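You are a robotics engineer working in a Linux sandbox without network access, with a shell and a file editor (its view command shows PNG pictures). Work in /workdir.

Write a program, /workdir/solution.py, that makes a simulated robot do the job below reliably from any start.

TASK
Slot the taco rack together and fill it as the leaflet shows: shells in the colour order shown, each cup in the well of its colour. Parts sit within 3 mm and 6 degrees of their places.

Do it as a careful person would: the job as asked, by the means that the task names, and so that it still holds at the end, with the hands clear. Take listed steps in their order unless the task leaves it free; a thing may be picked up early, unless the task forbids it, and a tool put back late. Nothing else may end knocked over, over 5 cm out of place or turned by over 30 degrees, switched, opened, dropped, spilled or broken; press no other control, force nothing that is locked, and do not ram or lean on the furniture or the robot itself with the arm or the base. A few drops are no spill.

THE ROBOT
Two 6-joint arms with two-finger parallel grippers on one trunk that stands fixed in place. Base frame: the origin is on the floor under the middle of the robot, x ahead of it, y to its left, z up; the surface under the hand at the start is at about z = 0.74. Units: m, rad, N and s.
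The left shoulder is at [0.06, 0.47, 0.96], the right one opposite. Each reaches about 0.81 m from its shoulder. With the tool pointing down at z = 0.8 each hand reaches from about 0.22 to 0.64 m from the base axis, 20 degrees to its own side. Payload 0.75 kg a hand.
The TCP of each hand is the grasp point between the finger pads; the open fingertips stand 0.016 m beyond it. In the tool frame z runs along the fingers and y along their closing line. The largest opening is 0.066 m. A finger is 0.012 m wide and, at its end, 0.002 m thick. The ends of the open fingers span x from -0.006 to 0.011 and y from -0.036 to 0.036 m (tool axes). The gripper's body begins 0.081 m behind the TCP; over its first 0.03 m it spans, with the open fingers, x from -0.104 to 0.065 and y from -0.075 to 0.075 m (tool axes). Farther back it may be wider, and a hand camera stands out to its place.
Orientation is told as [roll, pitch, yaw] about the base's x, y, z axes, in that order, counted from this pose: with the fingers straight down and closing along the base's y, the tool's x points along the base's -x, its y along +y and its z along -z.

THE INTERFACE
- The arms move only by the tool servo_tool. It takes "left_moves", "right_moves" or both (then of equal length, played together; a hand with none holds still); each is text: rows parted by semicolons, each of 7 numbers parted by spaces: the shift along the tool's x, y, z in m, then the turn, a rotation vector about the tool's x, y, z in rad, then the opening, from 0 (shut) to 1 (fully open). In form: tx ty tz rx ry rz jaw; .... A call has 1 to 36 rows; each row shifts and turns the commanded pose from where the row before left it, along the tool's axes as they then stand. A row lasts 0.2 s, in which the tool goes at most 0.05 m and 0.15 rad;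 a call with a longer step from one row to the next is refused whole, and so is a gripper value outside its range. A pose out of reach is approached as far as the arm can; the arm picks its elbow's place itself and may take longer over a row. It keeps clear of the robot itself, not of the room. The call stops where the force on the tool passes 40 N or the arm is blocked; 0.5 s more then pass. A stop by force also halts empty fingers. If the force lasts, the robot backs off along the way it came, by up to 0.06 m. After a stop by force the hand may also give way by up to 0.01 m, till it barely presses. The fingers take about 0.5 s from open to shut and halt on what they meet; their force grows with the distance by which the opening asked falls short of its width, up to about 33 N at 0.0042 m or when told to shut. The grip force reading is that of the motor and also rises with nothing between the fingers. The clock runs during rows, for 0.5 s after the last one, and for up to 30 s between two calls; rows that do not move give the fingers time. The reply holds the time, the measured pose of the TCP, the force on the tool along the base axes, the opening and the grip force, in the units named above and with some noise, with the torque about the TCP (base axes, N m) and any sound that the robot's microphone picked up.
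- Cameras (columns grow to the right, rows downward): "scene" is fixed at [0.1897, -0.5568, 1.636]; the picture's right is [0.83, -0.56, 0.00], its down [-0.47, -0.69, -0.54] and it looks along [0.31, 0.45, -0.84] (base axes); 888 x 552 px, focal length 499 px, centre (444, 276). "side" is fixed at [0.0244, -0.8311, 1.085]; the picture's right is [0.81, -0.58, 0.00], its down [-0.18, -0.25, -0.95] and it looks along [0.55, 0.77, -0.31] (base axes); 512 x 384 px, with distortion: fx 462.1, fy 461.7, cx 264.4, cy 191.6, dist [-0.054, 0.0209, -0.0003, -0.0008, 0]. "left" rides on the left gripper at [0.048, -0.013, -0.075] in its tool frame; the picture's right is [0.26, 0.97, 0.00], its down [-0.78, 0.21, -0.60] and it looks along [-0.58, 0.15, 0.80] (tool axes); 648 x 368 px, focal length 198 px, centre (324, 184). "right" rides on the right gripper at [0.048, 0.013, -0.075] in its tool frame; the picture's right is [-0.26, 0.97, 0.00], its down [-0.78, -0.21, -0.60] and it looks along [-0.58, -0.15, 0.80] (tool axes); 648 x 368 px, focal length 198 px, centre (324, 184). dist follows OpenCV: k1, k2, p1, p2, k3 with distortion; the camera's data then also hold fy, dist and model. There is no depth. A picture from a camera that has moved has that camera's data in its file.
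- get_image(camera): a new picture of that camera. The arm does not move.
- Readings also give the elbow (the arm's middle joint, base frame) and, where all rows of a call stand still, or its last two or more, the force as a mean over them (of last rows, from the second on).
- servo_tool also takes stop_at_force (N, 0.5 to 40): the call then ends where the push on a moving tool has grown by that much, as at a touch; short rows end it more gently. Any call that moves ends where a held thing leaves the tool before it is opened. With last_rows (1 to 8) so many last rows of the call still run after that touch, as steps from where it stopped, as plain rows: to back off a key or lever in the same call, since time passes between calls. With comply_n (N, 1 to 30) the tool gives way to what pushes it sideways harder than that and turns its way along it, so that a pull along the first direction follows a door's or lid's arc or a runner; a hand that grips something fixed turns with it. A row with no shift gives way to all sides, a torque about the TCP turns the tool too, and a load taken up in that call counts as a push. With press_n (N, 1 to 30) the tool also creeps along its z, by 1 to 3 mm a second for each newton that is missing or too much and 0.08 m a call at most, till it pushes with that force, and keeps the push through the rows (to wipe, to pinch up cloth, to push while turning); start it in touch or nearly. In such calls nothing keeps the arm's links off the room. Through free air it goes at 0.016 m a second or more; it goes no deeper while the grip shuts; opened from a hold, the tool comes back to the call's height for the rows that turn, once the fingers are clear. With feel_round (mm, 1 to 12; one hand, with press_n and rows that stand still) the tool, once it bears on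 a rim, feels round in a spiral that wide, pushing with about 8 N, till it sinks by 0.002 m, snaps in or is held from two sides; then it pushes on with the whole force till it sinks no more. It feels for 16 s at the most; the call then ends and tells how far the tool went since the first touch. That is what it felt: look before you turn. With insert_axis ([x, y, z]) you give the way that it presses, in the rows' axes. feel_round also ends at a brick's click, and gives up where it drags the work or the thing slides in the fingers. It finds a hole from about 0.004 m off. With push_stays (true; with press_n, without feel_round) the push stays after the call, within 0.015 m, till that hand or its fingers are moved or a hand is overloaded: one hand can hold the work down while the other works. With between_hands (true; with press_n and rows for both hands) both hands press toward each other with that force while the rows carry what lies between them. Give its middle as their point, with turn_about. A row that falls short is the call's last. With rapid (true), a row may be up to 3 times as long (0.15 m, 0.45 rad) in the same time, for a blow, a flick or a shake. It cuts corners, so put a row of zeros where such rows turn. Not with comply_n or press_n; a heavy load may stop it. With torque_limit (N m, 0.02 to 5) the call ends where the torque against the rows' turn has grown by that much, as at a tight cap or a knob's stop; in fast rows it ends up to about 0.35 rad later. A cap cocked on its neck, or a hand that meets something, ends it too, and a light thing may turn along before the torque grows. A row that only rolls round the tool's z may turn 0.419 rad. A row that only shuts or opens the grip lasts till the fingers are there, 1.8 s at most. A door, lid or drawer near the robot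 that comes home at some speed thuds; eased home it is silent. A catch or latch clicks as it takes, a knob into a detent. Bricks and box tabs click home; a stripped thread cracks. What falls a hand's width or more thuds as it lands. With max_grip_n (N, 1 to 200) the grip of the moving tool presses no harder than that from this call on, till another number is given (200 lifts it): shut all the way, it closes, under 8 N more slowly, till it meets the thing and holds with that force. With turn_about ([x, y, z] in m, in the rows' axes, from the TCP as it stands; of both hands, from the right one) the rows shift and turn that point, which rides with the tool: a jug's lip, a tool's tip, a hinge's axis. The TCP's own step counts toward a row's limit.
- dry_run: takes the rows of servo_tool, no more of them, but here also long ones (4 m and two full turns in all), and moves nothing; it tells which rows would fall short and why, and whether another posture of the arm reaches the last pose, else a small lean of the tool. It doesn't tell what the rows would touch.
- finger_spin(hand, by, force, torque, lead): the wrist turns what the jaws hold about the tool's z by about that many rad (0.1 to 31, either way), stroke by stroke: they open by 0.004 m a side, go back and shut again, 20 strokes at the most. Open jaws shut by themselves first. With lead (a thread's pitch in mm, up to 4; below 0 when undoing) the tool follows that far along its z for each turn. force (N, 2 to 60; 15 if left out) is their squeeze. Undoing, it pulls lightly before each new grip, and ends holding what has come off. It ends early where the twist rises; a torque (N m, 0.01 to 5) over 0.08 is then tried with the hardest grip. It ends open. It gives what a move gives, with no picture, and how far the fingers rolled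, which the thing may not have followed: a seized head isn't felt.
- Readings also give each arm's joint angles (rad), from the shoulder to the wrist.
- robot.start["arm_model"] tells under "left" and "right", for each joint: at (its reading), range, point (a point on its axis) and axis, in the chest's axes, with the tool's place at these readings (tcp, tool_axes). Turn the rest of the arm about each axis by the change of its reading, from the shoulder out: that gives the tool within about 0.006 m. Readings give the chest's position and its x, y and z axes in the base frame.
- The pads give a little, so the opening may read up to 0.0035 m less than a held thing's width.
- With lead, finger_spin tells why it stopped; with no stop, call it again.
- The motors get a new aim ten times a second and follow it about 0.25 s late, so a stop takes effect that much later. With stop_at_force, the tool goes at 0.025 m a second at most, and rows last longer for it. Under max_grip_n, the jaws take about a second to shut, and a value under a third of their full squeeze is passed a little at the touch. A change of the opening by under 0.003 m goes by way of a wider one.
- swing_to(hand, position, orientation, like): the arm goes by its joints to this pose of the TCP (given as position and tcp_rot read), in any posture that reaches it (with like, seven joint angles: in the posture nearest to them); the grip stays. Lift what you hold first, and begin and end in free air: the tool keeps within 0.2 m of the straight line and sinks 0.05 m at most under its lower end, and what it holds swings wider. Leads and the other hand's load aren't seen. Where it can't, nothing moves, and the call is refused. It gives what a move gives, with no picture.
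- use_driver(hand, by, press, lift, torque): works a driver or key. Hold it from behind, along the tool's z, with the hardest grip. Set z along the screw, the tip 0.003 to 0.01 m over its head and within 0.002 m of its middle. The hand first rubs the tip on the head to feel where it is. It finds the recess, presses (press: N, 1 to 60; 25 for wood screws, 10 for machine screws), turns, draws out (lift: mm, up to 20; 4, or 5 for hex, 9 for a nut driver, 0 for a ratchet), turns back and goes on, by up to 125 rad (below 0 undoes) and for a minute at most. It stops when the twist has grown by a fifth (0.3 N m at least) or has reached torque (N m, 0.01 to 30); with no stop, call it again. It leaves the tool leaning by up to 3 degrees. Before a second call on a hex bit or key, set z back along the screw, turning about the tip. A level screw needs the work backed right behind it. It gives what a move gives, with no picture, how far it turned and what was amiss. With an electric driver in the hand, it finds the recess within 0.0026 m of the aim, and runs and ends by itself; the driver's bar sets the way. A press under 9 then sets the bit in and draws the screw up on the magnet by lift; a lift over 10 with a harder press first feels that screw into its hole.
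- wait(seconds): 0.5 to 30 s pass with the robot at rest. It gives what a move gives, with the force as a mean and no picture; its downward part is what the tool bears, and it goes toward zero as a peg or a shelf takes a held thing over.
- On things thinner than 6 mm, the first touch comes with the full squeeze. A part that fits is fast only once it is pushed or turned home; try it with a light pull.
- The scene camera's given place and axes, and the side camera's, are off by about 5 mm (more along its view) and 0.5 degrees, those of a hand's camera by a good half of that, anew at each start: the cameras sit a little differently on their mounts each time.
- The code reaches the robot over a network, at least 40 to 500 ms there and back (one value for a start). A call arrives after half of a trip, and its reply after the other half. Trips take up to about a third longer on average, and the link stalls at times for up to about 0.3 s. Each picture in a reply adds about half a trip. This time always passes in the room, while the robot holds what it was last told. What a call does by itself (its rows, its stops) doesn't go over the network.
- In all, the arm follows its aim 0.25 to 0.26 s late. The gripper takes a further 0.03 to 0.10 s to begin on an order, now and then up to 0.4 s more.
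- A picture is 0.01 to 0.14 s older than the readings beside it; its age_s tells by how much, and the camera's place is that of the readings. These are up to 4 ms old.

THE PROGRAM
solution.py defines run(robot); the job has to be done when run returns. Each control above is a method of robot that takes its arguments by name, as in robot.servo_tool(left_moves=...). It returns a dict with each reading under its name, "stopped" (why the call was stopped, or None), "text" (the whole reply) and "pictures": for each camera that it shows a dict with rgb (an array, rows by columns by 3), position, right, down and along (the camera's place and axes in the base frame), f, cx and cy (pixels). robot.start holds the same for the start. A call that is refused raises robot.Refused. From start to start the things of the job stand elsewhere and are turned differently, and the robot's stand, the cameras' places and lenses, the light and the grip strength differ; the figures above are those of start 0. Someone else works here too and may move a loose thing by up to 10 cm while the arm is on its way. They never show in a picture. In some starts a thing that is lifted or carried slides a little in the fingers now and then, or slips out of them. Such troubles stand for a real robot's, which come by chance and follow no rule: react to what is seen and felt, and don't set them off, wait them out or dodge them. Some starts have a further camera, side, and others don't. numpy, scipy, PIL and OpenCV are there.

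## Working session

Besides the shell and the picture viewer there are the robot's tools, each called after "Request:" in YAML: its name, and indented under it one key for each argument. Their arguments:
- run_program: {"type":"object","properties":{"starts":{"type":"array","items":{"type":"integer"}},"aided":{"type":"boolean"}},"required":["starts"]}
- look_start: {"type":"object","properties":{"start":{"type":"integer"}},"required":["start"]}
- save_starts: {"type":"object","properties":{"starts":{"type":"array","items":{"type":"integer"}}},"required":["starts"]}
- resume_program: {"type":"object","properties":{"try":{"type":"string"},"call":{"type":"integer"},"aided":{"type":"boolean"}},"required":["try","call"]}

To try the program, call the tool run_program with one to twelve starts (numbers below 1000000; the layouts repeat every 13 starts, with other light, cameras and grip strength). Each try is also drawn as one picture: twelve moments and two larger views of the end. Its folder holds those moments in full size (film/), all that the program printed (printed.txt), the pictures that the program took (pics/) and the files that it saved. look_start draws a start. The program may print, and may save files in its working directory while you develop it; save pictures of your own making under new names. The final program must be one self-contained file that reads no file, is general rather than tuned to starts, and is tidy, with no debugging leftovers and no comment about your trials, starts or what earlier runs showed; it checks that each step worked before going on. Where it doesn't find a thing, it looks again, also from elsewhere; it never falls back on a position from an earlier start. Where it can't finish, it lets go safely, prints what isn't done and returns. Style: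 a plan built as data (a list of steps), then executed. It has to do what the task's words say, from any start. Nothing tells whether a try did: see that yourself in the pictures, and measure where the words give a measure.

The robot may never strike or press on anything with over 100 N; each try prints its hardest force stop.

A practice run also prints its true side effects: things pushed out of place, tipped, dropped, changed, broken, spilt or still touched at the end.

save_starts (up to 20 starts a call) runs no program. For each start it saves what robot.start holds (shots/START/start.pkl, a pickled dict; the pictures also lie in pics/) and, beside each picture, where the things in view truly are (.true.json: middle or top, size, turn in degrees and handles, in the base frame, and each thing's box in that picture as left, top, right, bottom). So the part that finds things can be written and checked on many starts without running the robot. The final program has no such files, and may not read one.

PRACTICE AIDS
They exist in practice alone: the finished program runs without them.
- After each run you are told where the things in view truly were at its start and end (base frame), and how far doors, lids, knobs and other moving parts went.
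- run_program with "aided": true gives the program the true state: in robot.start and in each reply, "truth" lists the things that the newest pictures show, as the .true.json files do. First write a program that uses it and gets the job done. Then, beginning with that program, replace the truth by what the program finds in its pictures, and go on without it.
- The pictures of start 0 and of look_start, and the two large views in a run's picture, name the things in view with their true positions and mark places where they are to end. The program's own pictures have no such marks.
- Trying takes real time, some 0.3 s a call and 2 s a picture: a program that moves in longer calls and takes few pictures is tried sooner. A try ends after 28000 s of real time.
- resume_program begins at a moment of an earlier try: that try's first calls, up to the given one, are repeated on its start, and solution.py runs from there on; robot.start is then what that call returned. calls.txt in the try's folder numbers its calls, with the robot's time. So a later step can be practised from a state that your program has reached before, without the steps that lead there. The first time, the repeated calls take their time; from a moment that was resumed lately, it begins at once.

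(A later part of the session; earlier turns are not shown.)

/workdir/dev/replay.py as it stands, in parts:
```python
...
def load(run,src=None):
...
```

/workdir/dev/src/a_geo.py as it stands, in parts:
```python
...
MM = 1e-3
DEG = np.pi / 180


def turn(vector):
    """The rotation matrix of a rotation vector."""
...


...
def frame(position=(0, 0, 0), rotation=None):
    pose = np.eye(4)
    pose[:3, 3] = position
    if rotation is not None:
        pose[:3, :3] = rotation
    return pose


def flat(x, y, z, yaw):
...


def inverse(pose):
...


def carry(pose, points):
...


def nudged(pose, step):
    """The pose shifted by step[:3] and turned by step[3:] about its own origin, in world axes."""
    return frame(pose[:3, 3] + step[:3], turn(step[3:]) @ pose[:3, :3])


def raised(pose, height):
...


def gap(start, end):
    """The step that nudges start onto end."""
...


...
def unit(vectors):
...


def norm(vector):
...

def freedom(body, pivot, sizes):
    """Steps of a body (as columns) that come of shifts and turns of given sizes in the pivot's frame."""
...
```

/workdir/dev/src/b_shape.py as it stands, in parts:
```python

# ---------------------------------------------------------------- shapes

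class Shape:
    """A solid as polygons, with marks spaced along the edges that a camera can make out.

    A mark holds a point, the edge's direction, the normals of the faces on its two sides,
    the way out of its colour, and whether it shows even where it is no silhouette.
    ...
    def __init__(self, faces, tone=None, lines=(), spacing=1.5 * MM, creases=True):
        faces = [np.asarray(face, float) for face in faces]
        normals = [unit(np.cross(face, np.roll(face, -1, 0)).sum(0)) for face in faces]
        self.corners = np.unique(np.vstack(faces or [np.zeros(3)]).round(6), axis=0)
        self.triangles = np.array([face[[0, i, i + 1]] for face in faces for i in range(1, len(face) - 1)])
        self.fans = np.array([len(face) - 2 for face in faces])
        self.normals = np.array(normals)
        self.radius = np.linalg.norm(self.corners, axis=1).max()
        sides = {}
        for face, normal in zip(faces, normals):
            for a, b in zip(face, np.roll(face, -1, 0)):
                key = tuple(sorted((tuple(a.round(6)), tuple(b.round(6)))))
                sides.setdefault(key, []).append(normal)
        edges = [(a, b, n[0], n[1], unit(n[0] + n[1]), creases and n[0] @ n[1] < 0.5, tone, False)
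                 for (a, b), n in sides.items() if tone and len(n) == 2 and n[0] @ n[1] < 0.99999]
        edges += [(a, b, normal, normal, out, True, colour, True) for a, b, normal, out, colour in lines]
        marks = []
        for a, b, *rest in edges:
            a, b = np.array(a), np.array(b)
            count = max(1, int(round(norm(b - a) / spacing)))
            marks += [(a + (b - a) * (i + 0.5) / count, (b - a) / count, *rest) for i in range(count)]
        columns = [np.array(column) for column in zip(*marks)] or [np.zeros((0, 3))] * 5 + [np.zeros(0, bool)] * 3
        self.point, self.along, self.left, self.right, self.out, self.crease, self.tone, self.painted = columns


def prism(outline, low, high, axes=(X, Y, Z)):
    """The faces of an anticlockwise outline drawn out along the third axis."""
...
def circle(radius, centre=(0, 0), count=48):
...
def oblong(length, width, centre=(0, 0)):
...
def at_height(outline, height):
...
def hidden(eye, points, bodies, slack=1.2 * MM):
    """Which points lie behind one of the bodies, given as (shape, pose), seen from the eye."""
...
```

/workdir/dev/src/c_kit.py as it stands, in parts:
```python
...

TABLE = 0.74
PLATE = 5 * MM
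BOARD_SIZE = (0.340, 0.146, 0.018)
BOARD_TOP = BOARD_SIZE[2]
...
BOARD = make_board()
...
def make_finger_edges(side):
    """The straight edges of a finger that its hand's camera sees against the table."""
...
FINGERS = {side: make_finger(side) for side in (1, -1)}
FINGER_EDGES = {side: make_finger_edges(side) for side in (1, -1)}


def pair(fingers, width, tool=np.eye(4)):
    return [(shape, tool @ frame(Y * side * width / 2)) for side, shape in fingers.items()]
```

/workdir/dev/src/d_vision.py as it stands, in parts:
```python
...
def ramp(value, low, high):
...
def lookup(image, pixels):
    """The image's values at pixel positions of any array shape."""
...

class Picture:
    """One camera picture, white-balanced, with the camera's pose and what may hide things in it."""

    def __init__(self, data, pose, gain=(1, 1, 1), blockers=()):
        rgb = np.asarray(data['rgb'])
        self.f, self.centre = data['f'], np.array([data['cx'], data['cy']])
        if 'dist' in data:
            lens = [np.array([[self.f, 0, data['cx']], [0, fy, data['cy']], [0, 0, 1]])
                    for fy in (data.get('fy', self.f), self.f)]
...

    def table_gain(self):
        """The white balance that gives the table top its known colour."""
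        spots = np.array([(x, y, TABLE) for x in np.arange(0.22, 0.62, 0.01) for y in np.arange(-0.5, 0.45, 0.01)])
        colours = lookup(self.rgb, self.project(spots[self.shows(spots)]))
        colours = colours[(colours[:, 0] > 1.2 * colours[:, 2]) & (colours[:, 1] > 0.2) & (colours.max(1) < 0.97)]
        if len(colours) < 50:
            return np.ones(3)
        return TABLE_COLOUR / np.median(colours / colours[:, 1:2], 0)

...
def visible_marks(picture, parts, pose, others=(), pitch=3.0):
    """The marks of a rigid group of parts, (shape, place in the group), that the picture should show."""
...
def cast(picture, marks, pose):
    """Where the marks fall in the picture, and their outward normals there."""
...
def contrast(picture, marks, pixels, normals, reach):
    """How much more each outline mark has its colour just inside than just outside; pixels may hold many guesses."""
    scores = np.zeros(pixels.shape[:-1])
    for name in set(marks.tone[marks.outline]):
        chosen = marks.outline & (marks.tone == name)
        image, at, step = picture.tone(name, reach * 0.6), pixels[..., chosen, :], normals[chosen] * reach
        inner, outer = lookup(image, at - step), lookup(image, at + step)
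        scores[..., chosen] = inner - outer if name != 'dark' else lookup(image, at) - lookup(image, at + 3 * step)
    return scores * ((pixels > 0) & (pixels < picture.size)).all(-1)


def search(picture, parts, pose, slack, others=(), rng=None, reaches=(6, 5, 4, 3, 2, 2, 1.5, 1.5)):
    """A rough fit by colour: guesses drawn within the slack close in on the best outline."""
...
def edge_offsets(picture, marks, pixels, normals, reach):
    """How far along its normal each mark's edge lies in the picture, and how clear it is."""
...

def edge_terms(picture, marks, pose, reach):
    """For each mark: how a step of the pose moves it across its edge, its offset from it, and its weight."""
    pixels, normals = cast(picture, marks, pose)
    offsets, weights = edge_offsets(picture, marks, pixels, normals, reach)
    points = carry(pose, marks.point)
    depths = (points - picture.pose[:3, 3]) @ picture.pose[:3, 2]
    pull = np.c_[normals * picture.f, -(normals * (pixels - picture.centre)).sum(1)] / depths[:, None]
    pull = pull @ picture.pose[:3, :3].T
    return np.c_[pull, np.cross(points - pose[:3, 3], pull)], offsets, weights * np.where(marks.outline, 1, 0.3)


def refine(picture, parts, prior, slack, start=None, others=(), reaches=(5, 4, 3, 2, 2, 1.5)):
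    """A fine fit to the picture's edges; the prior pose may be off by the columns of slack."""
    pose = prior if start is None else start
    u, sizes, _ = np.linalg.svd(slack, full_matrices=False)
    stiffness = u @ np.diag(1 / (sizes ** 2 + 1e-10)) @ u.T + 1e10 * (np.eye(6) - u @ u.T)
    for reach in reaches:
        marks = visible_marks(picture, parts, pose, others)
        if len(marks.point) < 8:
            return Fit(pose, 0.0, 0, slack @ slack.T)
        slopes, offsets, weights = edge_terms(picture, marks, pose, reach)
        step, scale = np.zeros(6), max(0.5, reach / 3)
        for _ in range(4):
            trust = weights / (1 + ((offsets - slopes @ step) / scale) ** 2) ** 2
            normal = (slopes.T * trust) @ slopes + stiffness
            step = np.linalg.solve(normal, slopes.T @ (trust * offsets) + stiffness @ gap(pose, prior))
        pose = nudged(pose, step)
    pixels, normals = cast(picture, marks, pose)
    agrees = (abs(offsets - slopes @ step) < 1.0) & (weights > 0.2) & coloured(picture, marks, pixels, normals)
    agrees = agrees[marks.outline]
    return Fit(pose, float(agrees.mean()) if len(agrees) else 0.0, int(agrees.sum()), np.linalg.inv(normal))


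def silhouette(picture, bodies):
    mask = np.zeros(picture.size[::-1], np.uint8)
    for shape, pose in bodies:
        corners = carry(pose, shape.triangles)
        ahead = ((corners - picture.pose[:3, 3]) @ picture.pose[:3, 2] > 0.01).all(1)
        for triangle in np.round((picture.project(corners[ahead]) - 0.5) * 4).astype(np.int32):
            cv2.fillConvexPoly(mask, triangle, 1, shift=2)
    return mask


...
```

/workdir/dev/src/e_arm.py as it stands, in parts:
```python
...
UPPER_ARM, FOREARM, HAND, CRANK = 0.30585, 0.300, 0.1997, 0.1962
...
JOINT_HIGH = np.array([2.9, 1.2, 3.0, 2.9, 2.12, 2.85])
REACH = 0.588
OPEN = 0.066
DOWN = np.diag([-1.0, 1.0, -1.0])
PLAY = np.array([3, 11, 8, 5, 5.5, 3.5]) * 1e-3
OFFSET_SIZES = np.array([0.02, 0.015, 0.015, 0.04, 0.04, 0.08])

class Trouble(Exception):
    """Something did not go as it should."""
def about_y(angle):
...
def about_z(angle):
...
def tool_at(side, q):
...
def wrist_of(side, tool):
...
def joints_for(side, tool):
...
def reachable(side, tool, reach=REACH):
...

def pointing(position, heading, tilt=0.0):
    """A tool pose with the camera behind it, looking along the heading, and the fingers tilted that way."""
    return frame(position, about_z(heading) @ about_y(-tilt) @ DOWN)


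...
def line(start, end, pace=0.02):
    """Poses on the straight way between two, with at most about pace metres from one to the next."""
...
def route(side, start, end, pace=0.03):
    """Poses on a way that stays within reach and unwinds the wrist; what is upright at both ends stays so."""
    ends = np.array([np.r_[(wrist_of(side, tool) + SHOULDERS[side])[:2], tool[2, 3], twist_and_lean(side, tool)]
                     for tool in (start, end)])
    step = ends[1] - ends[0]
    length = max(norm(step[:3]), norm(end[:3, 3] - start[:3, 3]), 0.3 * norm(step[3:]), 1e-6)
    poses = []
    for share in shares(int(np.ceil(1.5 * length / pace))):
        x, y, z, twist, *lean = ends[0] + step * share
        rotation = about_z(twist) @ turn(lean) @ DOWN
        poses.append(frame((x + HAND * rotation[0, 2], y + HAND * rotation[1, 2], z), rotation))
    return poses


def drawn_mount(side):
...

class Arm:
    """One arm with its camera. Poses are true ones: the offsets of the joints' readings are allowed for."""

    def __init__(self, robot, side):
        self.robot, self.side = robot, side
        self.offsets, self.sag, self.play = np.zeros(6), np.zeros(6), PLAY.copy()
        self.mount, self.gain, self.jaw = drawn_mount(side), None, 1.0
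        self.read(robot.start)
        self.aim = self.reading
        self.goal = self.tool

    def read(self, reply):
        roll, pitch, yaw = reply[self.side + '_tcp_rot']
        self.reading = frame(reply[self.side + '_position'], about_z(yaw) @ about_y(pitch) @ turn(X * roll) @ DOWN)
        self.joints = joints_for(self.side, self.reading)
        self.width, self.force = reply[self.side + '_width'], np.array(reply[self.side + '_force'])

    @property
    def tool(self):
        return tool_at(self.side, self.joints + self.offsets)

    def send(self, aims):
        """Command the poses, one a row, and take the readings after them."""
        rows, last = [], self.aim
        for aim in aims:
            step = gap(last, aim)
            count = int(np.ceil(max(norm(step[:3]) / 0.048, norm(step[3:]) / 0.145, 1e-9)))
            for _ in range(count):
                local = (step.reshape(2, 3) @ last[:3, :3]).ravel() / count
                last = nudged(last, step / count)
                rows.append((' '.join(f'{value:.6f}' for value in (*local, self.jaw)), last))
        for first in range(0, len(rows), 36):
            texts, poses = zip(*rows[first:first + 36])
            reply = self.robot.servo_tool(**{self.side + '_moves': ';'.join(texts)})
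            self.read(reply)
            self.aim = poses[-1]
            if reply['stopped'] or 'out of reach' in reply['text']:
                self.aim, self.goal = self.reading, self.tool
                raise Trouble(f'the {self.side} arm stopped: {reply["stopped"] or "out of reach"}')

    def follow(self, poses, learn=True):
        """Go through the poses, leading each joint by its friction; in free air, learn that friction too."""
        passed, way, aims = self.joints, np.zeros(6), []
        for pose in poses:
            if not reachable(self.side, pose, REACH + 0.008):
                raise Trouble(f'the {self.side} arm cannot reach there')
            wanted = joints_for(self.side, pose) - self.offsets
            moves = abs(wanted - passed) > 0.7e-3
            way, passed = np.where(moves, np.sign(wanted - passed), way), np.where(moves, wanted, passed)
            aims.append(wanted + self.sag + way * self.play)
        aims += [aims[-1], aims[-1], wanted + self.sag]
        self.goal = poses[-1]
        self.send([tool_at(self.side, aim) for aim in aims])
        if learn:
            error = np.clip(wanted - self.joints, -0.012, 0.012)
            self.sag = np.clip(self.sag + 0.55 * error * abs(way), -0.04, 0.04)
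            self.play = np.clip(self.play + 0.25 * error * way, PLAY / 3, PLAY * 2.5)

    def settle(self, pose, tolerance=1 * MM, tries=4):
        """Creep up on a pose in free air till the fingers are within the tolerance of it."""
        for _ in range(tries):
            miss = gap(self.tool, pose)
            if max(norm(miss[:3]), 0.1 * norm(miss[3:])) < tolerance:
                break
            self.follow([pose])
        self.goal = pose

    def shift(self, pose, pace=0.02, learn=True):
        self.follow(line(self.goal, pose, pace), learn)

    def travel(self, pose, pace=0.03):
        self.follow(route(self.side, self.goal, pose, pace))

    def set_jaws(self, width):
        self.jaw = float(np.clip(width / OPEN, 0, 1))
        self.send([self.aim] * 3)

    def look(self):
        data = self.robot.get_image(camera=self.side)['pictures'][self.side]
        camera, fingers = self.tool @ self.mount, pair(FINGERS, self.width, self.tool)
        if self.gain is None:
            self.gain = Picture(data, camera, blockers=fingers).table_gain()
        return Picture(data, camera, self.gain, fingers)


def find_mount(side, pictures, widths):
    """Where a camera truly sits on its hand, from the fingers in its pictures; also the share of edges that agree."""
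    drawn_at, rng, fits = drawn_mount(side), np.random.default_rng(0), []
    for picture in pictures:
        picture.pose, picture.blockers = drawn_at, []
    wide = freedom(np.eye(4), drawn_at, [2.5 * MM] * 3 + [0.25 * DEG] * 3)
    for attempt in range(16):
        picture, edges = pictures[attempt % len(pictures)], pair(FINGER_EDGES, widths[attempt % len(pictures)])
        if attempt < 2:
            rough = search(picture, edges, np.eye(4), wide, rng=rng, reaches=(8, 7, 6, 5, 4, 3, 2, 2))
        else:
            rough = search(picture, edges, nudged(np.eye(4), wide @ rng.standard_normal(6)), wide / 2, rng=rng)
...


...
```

```bash
cd /workdir; python - <<'E'
p='dev/src/b_shape.py'; s=open(p).read()
s=s.replace("""# ---------------------------------------------------------------- shapes

""","""# ---------------------------------------------------------------- shapes

COMPASS = unit(np.array([way for way in itertools.product((-1, 0, 1), repeat=3) if any(way)], float))


""")
s=s.replace("""        sides = {}
""","""        self.bounds = np.vstack([COMPASS, *normals[:8]])
        self.extents = (self.corners @ self.bounds.T).max(0)
        sides = {}
""")
s+='''

def clearance(points, bodies):
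    """About how far each set of points (the last but one axis) stays from the bodies."""
    least = np.ones(points.shape[:-2])
    for shape, pose in bodies:
        bounds = shape.bounds @ pose[:3, :3].T
        least = np.minimum(least, (points @ bounds.T - shape.extents - bounds @ pose[:3, 3]).max(-1).min(-1))
    return least


def spread_over(shape, spacing=0.012):
    """Points on a shape's edges, about the spacing apart."""
    shares = np.linspace(0, 1, 30)[:, None, None, None]
    points = (shape.triangles * shares + np.roll(shape.triangles, 1, 1) * (1 - shares)).reshape(-1, 3)
    return points[np.unique(np.floor(points / spacing), axis=0, return_index=True)[1]]
'''
open(p,'w').write(s)

p='dev/src/a_geo.py'; s=open(p).read()
s=s.replace("DEG = np.pi / 180\n","DEG = np.pi / 180\nSAME = np.eye(4)\n")
s=s.replace('''def nudged(''','''def carry_all(poses, points):
    poses = np.asarray(poses)
    return points @ poses[:, :3, :3].transpose(0, 2, 1) + poses[:, None, :3, 3]


def nudged(''')
s+='''

def grid(x_range, y_range, pitch):
    return np.dstack(np.meshgrid(np.arange(*x_range, pitch), np.arange(*y_range, pitch))).reshape(-1, 2)


def excess(value, limit, scale):
    """A cost that grows with the square of how far the value passes the limit."""
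    return (np.maximum(value - limit, 0) / scale) ** 2
'''
open(p,'w').write(s)

p='dev/src/c_kit.py'; s=open(p).read()
s=s.replace("""def pair(fingers, width, tool=np.eye(4)):
    return [(shape, tool @ frame(Y * side * width / 2)) for side, shape in fingers.items()]
""",'''PALM = Shape(prism(oblong(0.169, 0.150, (-0.0195, 0)), -0.130, -0.081))
WRIST = Shape(prism(circle(0.055, count=8), -0.260, -0.130))
FURNITURE = [(Shape(prism(oblong(2, 3), TABLE - 0.04, TABLE)), SAME),
             (Shape(prism(oblong(0.6, 3, (TABLE_FRONT - 0.31, 0)), 0, 0.82)), SAME)]
PALM_POINTS = np.vstack([spread_over(PALM, 0.03), WRIST.corners])
FINGER_POINTS = np.array([(3 + side * (5 + 0.28 * back), 2 + 0.39 * back, 15.5 - back)
                          for back in np.arange(0, 70, 7) for side in (-1, 1)]) * MM


def pair(fingers, width, tool=SAME):
    return [(shape, tool @ frame(Y * side * width / 2)) for side, shape in fingers.items()]


def hand_bodies(width, tool):
    return pair(FINGERS, width, tool) + [(PALM, tool), (WRIST, tool)]


def finger_points(width):
    return np.vstack([(FINGER_POINTS + Y * width / 2) * (1, side, 1) for side in (1, -1)])
''').replace("make_finger_edges(side) for side in (1, -1)}\n\n\n","make_finger_edges(side) for side in (1, -1)}\n")
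s=s.replace("TABLE = 0.74\n","TABLE = 0.74\nTABLE_FRONT = 0.17\n")
open(p,'w').write(s)

p='dev/src/d_vision.py'; s=open(p).read()
a=s.index("class Picture:"); b=s.index("    def table_gain")
s=s[:a]+'''class View:
    """A camera's pose and lens, and what may hide things from it."""

    def __init__(self, pose, f, centre, size, blockers=()):
        self.pose, self.f, self.centre, self.size, self.blockers = pose, f, centre, size, list(blockers)

    def project(self, points):
        local = carry(inverse(self.pose), points)
        return self.centre + self.f * local[..., :2] / np.maximum(local[..., 2:], 0.01)

    def frames(self, pixels, margin=0):
        return ((pixels > margin) & (pixels < self.size - margin)).all(-1)

    def shows(self, points, others=()):
        inside = self.frames(self.project(points), 4) & ((points - self.pose[:3, 3]) @ self.pose[:3, 2] > 0.02)
        inside[inside] = ~hidden(self.pose[:3, 3], points[inside], self.blockers + list(others))
        return inside

    def range_to(self, pose):
        return norm(pose[:3, 3] - self.pose[:3, 3])


class Picture(View):
    """A view with its white-balanced picture."""

    def __init__(self, data, pose, gain=(1, 1, 1), blockers=()):
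        rgb = np.asarray(data['rgb'])
        super().__init__(pose, data['f'], np.array([data['cx'], data['cy']]), np.array(rgb.shape[1::-1]), blockers)
        if 'dist' in data:
            lens = [np.array([[self.f, 0, data['cx']], [0, fy, data['cy']], [0, 0, 1]])
                    for fy in (data.get('fy', self.f), self.f)]
            rgb = cv2.undistort(rgb, lens[0], np.asarray(data['dist'], float), None, lens[1])
        rgb = rgb.astype(np.float32) / 255
        burnt = ramp(rgb.max(2, keepdims=True), 0.88, 0.98)
        self.rgb = rgb * (burnt + (1 - burnt) * np.float32(gain))
        self.maps = {}

'''+s[b:]
s=s.replace("spots = np.array([(x, y, TABLE) for x in np.arange(0.22, 0.62, 0.01) for y in np.arange(-0.5, 0.45, 0.01)])","spots = at_height(grid((0.22, 0.62), (-0.5, 0.45), 0.01), TABLE)")
s=s.replace("(colours.max(1) < 0.97)","(colours.max(1) < 0.9)")
s=s.replace("scores * ((pixels > 0) & (pixels < picture.size)).all(-1)","scores * picture.frames(pixels)")
a=s.index("def edge_terms"); b=s.index("def refine")
s=s[:a]+'''def leverage(view, marks, pose):
    """For each mark, how many pixels a step of the pose moves it across its edge."""
    pixels, normals = cast(view, marks, pose)
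    points = carry(pose, marks.point)
    depths = (points - view.pose[:3, 3]) @ view.pose[:3, 2]
    pull = np.c_[normals * view.f, -(normals * (pixels - view.centre)).sum(1)] / depths[:, None]
    pull = pull @ view.pose[:3, :3].T
    return np.c_[pull, np.cross(points - pose[:3, 3], pull)]


def edge_terms(picture, marks, pose, reach):
    """For each mark: its leverage, its offset from its edge in the picture, and its weight."""
    offsets, weights = edge_offsets(picture, marks, *cast(picture, marks, pose), reach)
    return leverage(picture, marks, pose), offsets, weights * np.where(marks.outline, 1, 0.3)


'''+s[b:]
a=s.index("def silhouette")
s=s[:a]+'''def locate(picture, parts, prior, slack, others=(), searches=2):
    """The best of several fits near a prior pose."""
    rng = np.random.default_rng(0)
    starts = [prior] + [search(picture, parts, prior, slack, others, rng) for _ in range(searches)]
    fits = [refine(picture, parts, prior, slack, start, others, (3, 2.5, 2, 2, 1.5, 1.5)) for start in starts]
    return max(fits, key=lambda fit: fit.count * fit.support)


def silhouette(view, bodies):
    mask = np.zeros(view.size[::-1], np.uint8)
    for shape, pose in bodies:
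        corners = carry(pose, shape.triangles)
        ahead = ((corners - view.pose[:3, 3]) @ view.pose[:3, 2] > 0.01).all(1)
        for triangle in np.round((view.project(corners[ahead]) - 0.5) * 4).astype(np.int32):
            cv2.fillConvexPoly(mask, triangle, 1, shift=2)
    return mask


def likeness(picture, parts, pose, others=()):
    """How well the parts' colours fill their silhouette and end there, from 0 to 1; what is hidden doesn't count."""
    whole = silhouette(picture, [(shape, pose @ place) for shape, place in parts if len(shape.tone)])
    tone = np.max([picture.tone(name) for shape, _ in parts for name in set(shape.tone) - {'dark'}], axis=0)
    nearer = [body for body in others if picture.range_to(body[1]) < picture.range_to(pose) and body[0] is not BOARD]
    shown = silhouette(picture, picture.blockers + nearer) == 0
    rim = max(2, int(0.12 * np.sqrt(whole.sum())))
    around = cv2.dilate(whole, np.ones((2 * rim + 1,) * 2)) > whole
    inside = tone[shown & (whole > 0)]
    return float(inside.sum() / (len(inside) + tone[shown & around].sum() + 0.15 * whole.sum() + 1))


def rough_guesses(picture, parts, rest, period, key, region):
    """Scored poses of the parts in one rest, with their key point wherever the region shows its colour."""
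    tone, point = key
    bare = View(picture.pose, picture.f, picture.centre, picture.size)
    seeds = at_height(region, carry(rest, point)[2])
    pixels = picture.project(seeds)
    seeds = seeds[(lookup(picture.tone(tone, 1.0), pixels) > 0.25) & picture.frames(pixels)]
    cells = np.unique(np.floor(seeds / 0.1), axis=0, return_inverse=True)[1].ravel()
    for cell in set(cells):
        middle = seeds[cells == cell].mean(0)
        shifts = seeds[cells == cell] - middle
        reach = float(np.clip(np.round(4 * MM * picture.f / norm(middle - picture.pose[:3, 3])), 2, 7))
        for yaw in np.arange(*period, 0.012 / max(shape.radius for shape, _ in parts)):
            pose = flat(0, 0, 0, yaw) @ rest
            pose[:3, 3] += middle - carry(pose, point)
            marks = visible_marks(bare, parts, pose, pitch=2 * reach)
            if marks.outline.sum() >= 8:
                pixels = picture.project(carry(pose, marks.point) + shifts[:, None])
                scores = contrast(picture, marks, pixels, cast(picture, marks, pose)[1], reach).sum(1)
                yield scores.max() / (marks.outline.sum() + 5), frame(shifts[scores.argmax()]) @ pose


def spot(picture, parts, rests, key, region, others=(), most=5):
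    """(merit, pose) of the likeliest places of the parts in a region, each in one of the rests (pose, yaw range)."""
    guesses = [guess for rest, period in rests for guess in rough_guesses(picture, parts, rest, period, key, region)]
    found, tried = [], []
    for score, pose in sorted(guesses, key=lambda guess: -guess[0]):
        if len(found) == most or score < 0.05:
            break
        if all(norm(pose[:3, 3] - other[:3, 3]) > 0.03 or abs(pose[:3, 2] @ other[:3, 2]) < 0.9 for other in tried):
            tried.append(pose)
            slack = freedom(pose, frame(pose[:3, 3]), [5 * MM, 5 * MM, 2 * MM, 0.3 * DEG, 0.3 * DEG, 5 * DEG])
            rough = search(picture, parts, pose, slack, others, reaches=(3, 2, 2, 1.5, 1.5))
            fit = refine(picture, parts, pose, slack, rough, others, reaches=(2, 2, 1.5))
            found.append((np.sqrt(fit.support * likeness(picture, parts, fit.pose, others)), fit.pose))
    return found
'''
open(p,'w').write(s)

p='dev/src/e_arm.py'; s=open(p).read()
s=s.replace("REACH = 0.588\n","REACH = 0.578\n").replace("PLAY = np.array([3, 11, 8, 5, 5.5, 3.5]) * 1e-3\n","WIND_UP = np.array([5, 14, 8, 6, 6, 6]) * 1e-3\n")
s=s.replace('''def pointing(''','''def within_reach(side, tool):
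    """The pose, drawn toward the shoulder as far as the arm's length asks."""
    wrist = wrist_of(side, tool)
    over = norm(wrist[:2]) - np.sqrt(max(REACH ** 2 - wrist[2] ** 2, 0))
    return frame(np.r_[-unit(wrist[:2]) * max(over, 0), 0]) @ tool


def strain(side, tool):
    """How awkward a pose is for the arm."""
    if not reachable(side, tool):
        return np.inf
    joints = joints_for(side, tool)
    return (excess(norm(wrist_of(side, tool)), REACH - 0.03, 0.015) + excess(abs(joints[3]), 1.3, 0.5)
            + excess(abs(joints[4] - 1.25), 0.6, 0.15) + excess(abs(joints[5]), 1.8, 0.5))


def lag(joints, way):
    """How far each joint's aim must lead it, against weight and friction, when it turns that way."""
    out = UPPER_ARM * np.sin(joints[1] + CRANK) + FOREARM * np.sin(joints[1] + joints[2])
    return (np.array([0, 1.5 - 43 * out, -4, 0, 0, 0]) + way * np.array([2, 2 + 27 * out, 6.7, 3.3, 3, 2])) * 1e-3


def pointing(''')
s=s.replace("poses.append(frame((x + HAND * rotation[0, 2], y + HAND * rotation[1, 2], z), rotation))","poses.append(within_reach(side, frame((x + HAND * rotation[0, 2], y + HAND * rotation[1, 2], z), rotation)))")
a=s.index("class Arm:"); b=s.index("def find_mount")
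s=s[:a]+'''class Arm:
    """One arm with its camera. Poses are true ones: the offsets of the joints' readings are allowed for."""

    def __init__(self, robot, side):
        self.robot, self.side, self.sign = robot, side, 1 if side == 'left' else -1
        self.offsets, self.bias, self.way = np.zeros(6), np.zeros(6), np.zeros(6)
        self.mount, self.gain, self.jaw = drawn_mount(side), None, 1.0
        self.lens = Picture(robot.start['pictures'][side], SAME)
        self.read(robot.start)
        self.lose_track()

    def read(self, reply):
        roll, pitch, yaw = reply[self.side + '_tcp_rot']
        self.reading = frame(reply[self.side + '_position'], about_z(yaw) @ about_y(pitch) @ turn(X * roll) @ DOWN)
        self.joints = joints_for(self.side, self.reading)
        self.width = reply[self.side + '_width']

    def lose_track(self):
        """Go on from the measured pose, where the robot's commanded pose isn't known."""
        self.aim, self.goal, self.passed, self.on_track = self.reading, self.pose, self.joints, False

    def regain_track(self):
        """Make the commanded pose known again, by a swing on the spot in free air."""
        position = self.reading[:3, 3]
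        like = np.insert(self.joints, 2, 0)
        self.read(self.robot.swing_to(hand=self.side, position=position.tolist(), orientation=[0, 0, 0],
                                      like=self.angles))
        self.aim, self.bias, self.on_track = frame(position, DOWN), np.zeros(6), True

    @property
    def pose(self):
        return tool_at(self.side, self.joints + self.offsets)

    @property
    def bodies(self):
        return hand_bodies(self.width, self.pose)

    def send(self, aims):
        """Command the poses, one a row, and take the readings after them."""
        rows, last = [], self.aim
        for aim in aims:
            step = gap(last, aim)
            count = int(np.ceil(max(norm(step[:3]) / 0.048, norm(step[3:]) / 0.145, 1e-9)))
            for _ in range(count):
                local = (step.reshape(2, 3) @ last[:3, :3]).ravel() / count
                last = nudged(last, step / count)
                rows.append((' '.join(f'{value:.6f}' for value in (*local, self.jaw)), last))
        for first in range(0, len(rows), 36):
            texts, poses = zip(*rows[first:first + 36])
            reply = self.robot.servo_tool(**{self.side + '_moves': ';'.join(texts)})
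            self.read(reply)
            self.aim = poses[-1]
            if reply['stopped'] or 'out of reach' in reply['text']:
                self.lose_track()
                raise Trouble(f'the {self.side} arm stopped: {reply["stopped"] or "out of reach"}')

    def follow(self, poses):
        """Go through the poses, leading each joint by its lag."""
        if not all(reachable(self.side, pose, REACH + 0.008) for pose in poses):
            raise Trouble(f'the {self.side} arm cannot reach there')
        aims = []
        for pose in poses:
            wanted = joints_for(self.side, nudged(pose, self.bias)) - self.offsets
            moves = abs(wanted - self.passed) > 1.5e-3
            self.way = np.where(moves, np.sign(wanted - self.passed), self.way)
            self.passed = np.where(moves, wanted, self.passed)
            aims.append(tool_at(self.side, wanted + lag(wanted, self.way)))
        self.goal = poses[-1]
        self.send(aims)

    def shift(self, pose, pace=0.02):
        self.follow(line(self.goal, pose, pace))

    def settle(self, pose, tolerance, tries=5):
        """Bring the hand within the tolerance of a pose in free air, each joint set to carry on downward."""
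        joints = joints_for(self.side, pose)
        wind_up = WIND_UP * np.where(joints_for(self.side, raised(pose, -0.01)) - joints < -1.5e-3, -1, 1)
        run_in = [tool_at(self.side, joints - wind_up * share) for share in (1, 1, 0.6, 0.3, 0.1, 0)]
        for attempt in range(tries):
            self.follow(line(self.goal, run_in[0], 0.012)[:-1] + run_in)
            miss = gap(self.pose, pose)
            if max(norm(miss[:3] * (1, 1, 0.4)), norm(miss[3:] * (0.05, 0.05, 0.12))) < tolerance * (1 + attempt / 5):
                return
            self.bias = np.clip(self.bias + (0.8 if attempt == 0 else 0.55) * miss, -BIAS_LIMITS, BIAS_LIMITS)

    def set_jaws(self, width, wait=True):
        self.jaw = float(np.clip(width / OPEN, 0, 1))
        if wait:
            self.send([self.aim] * 2)

    def view_from(self, tool):
        return View(tool @ self.mount, self.lens.f, self.lens.centre, self.lens.size, pair(FINGERS, OPEN, tool))

    def look(self):
        reply = self.robot.get_image(camera=self.side)
        self.read(reply)
        data, camera = reply['pictures'][self.side], self.pose @ self.mount
        fingers = pair(FINGERS, self.width, self.pose)
        if self.gain is None:
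            self.gain = Picture(data, camera, blockers=fingers).table_gain()
        return Picture(data, camera, self.gain, fingers)

    def wobble(self, pose, scale=1.0):
        """How far a pose that this hand's camera sees may be off through the hand's own pose."""
        return freedom(pose, self.pose, [0.7 * MM] * 3 + [0.25 * DEG] * 3) * scale


'''+s[b:]
s=s.replace("        like = np.insert(self.joints, 2, 0)\n","").replace("        self.width = reply[self.side + '_width']\n","        self.width, self.angles = reply[self.side + '_width'], list(reply[self.side + '_joint angles'])\n")
s=s.replace("OFFSET_SIZES =","BIAS_LIMITS = np.array([0.015] * 3 + [0.03] * 3)\nOFFSET_SIZES =")
s=s.replace("np.eye(4)","SAME")
open(p,'w').write(s)
E
python - <<'E'
import pickle
L=pickle.load(open('/workdir/runs/007_start7/log.pkl','rb'))
for n,k,r in L[:8]: print(n,list(r.keys())[:30] if n=='get_image' else '')
for n,k,r in L[8:12]:
    if n=='get_image': print(r['text'][:400])
E
```

```text
start 
servo_tool 
servo_tool 
get_image ['stopped', 'text', 'taken', 'truth', 'pictures']
servo_tool 
servo_tool 
get_image ['stopped', 'text', 'taken', 'truth', 'pictures']
servo_tool 
taken
taken
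```

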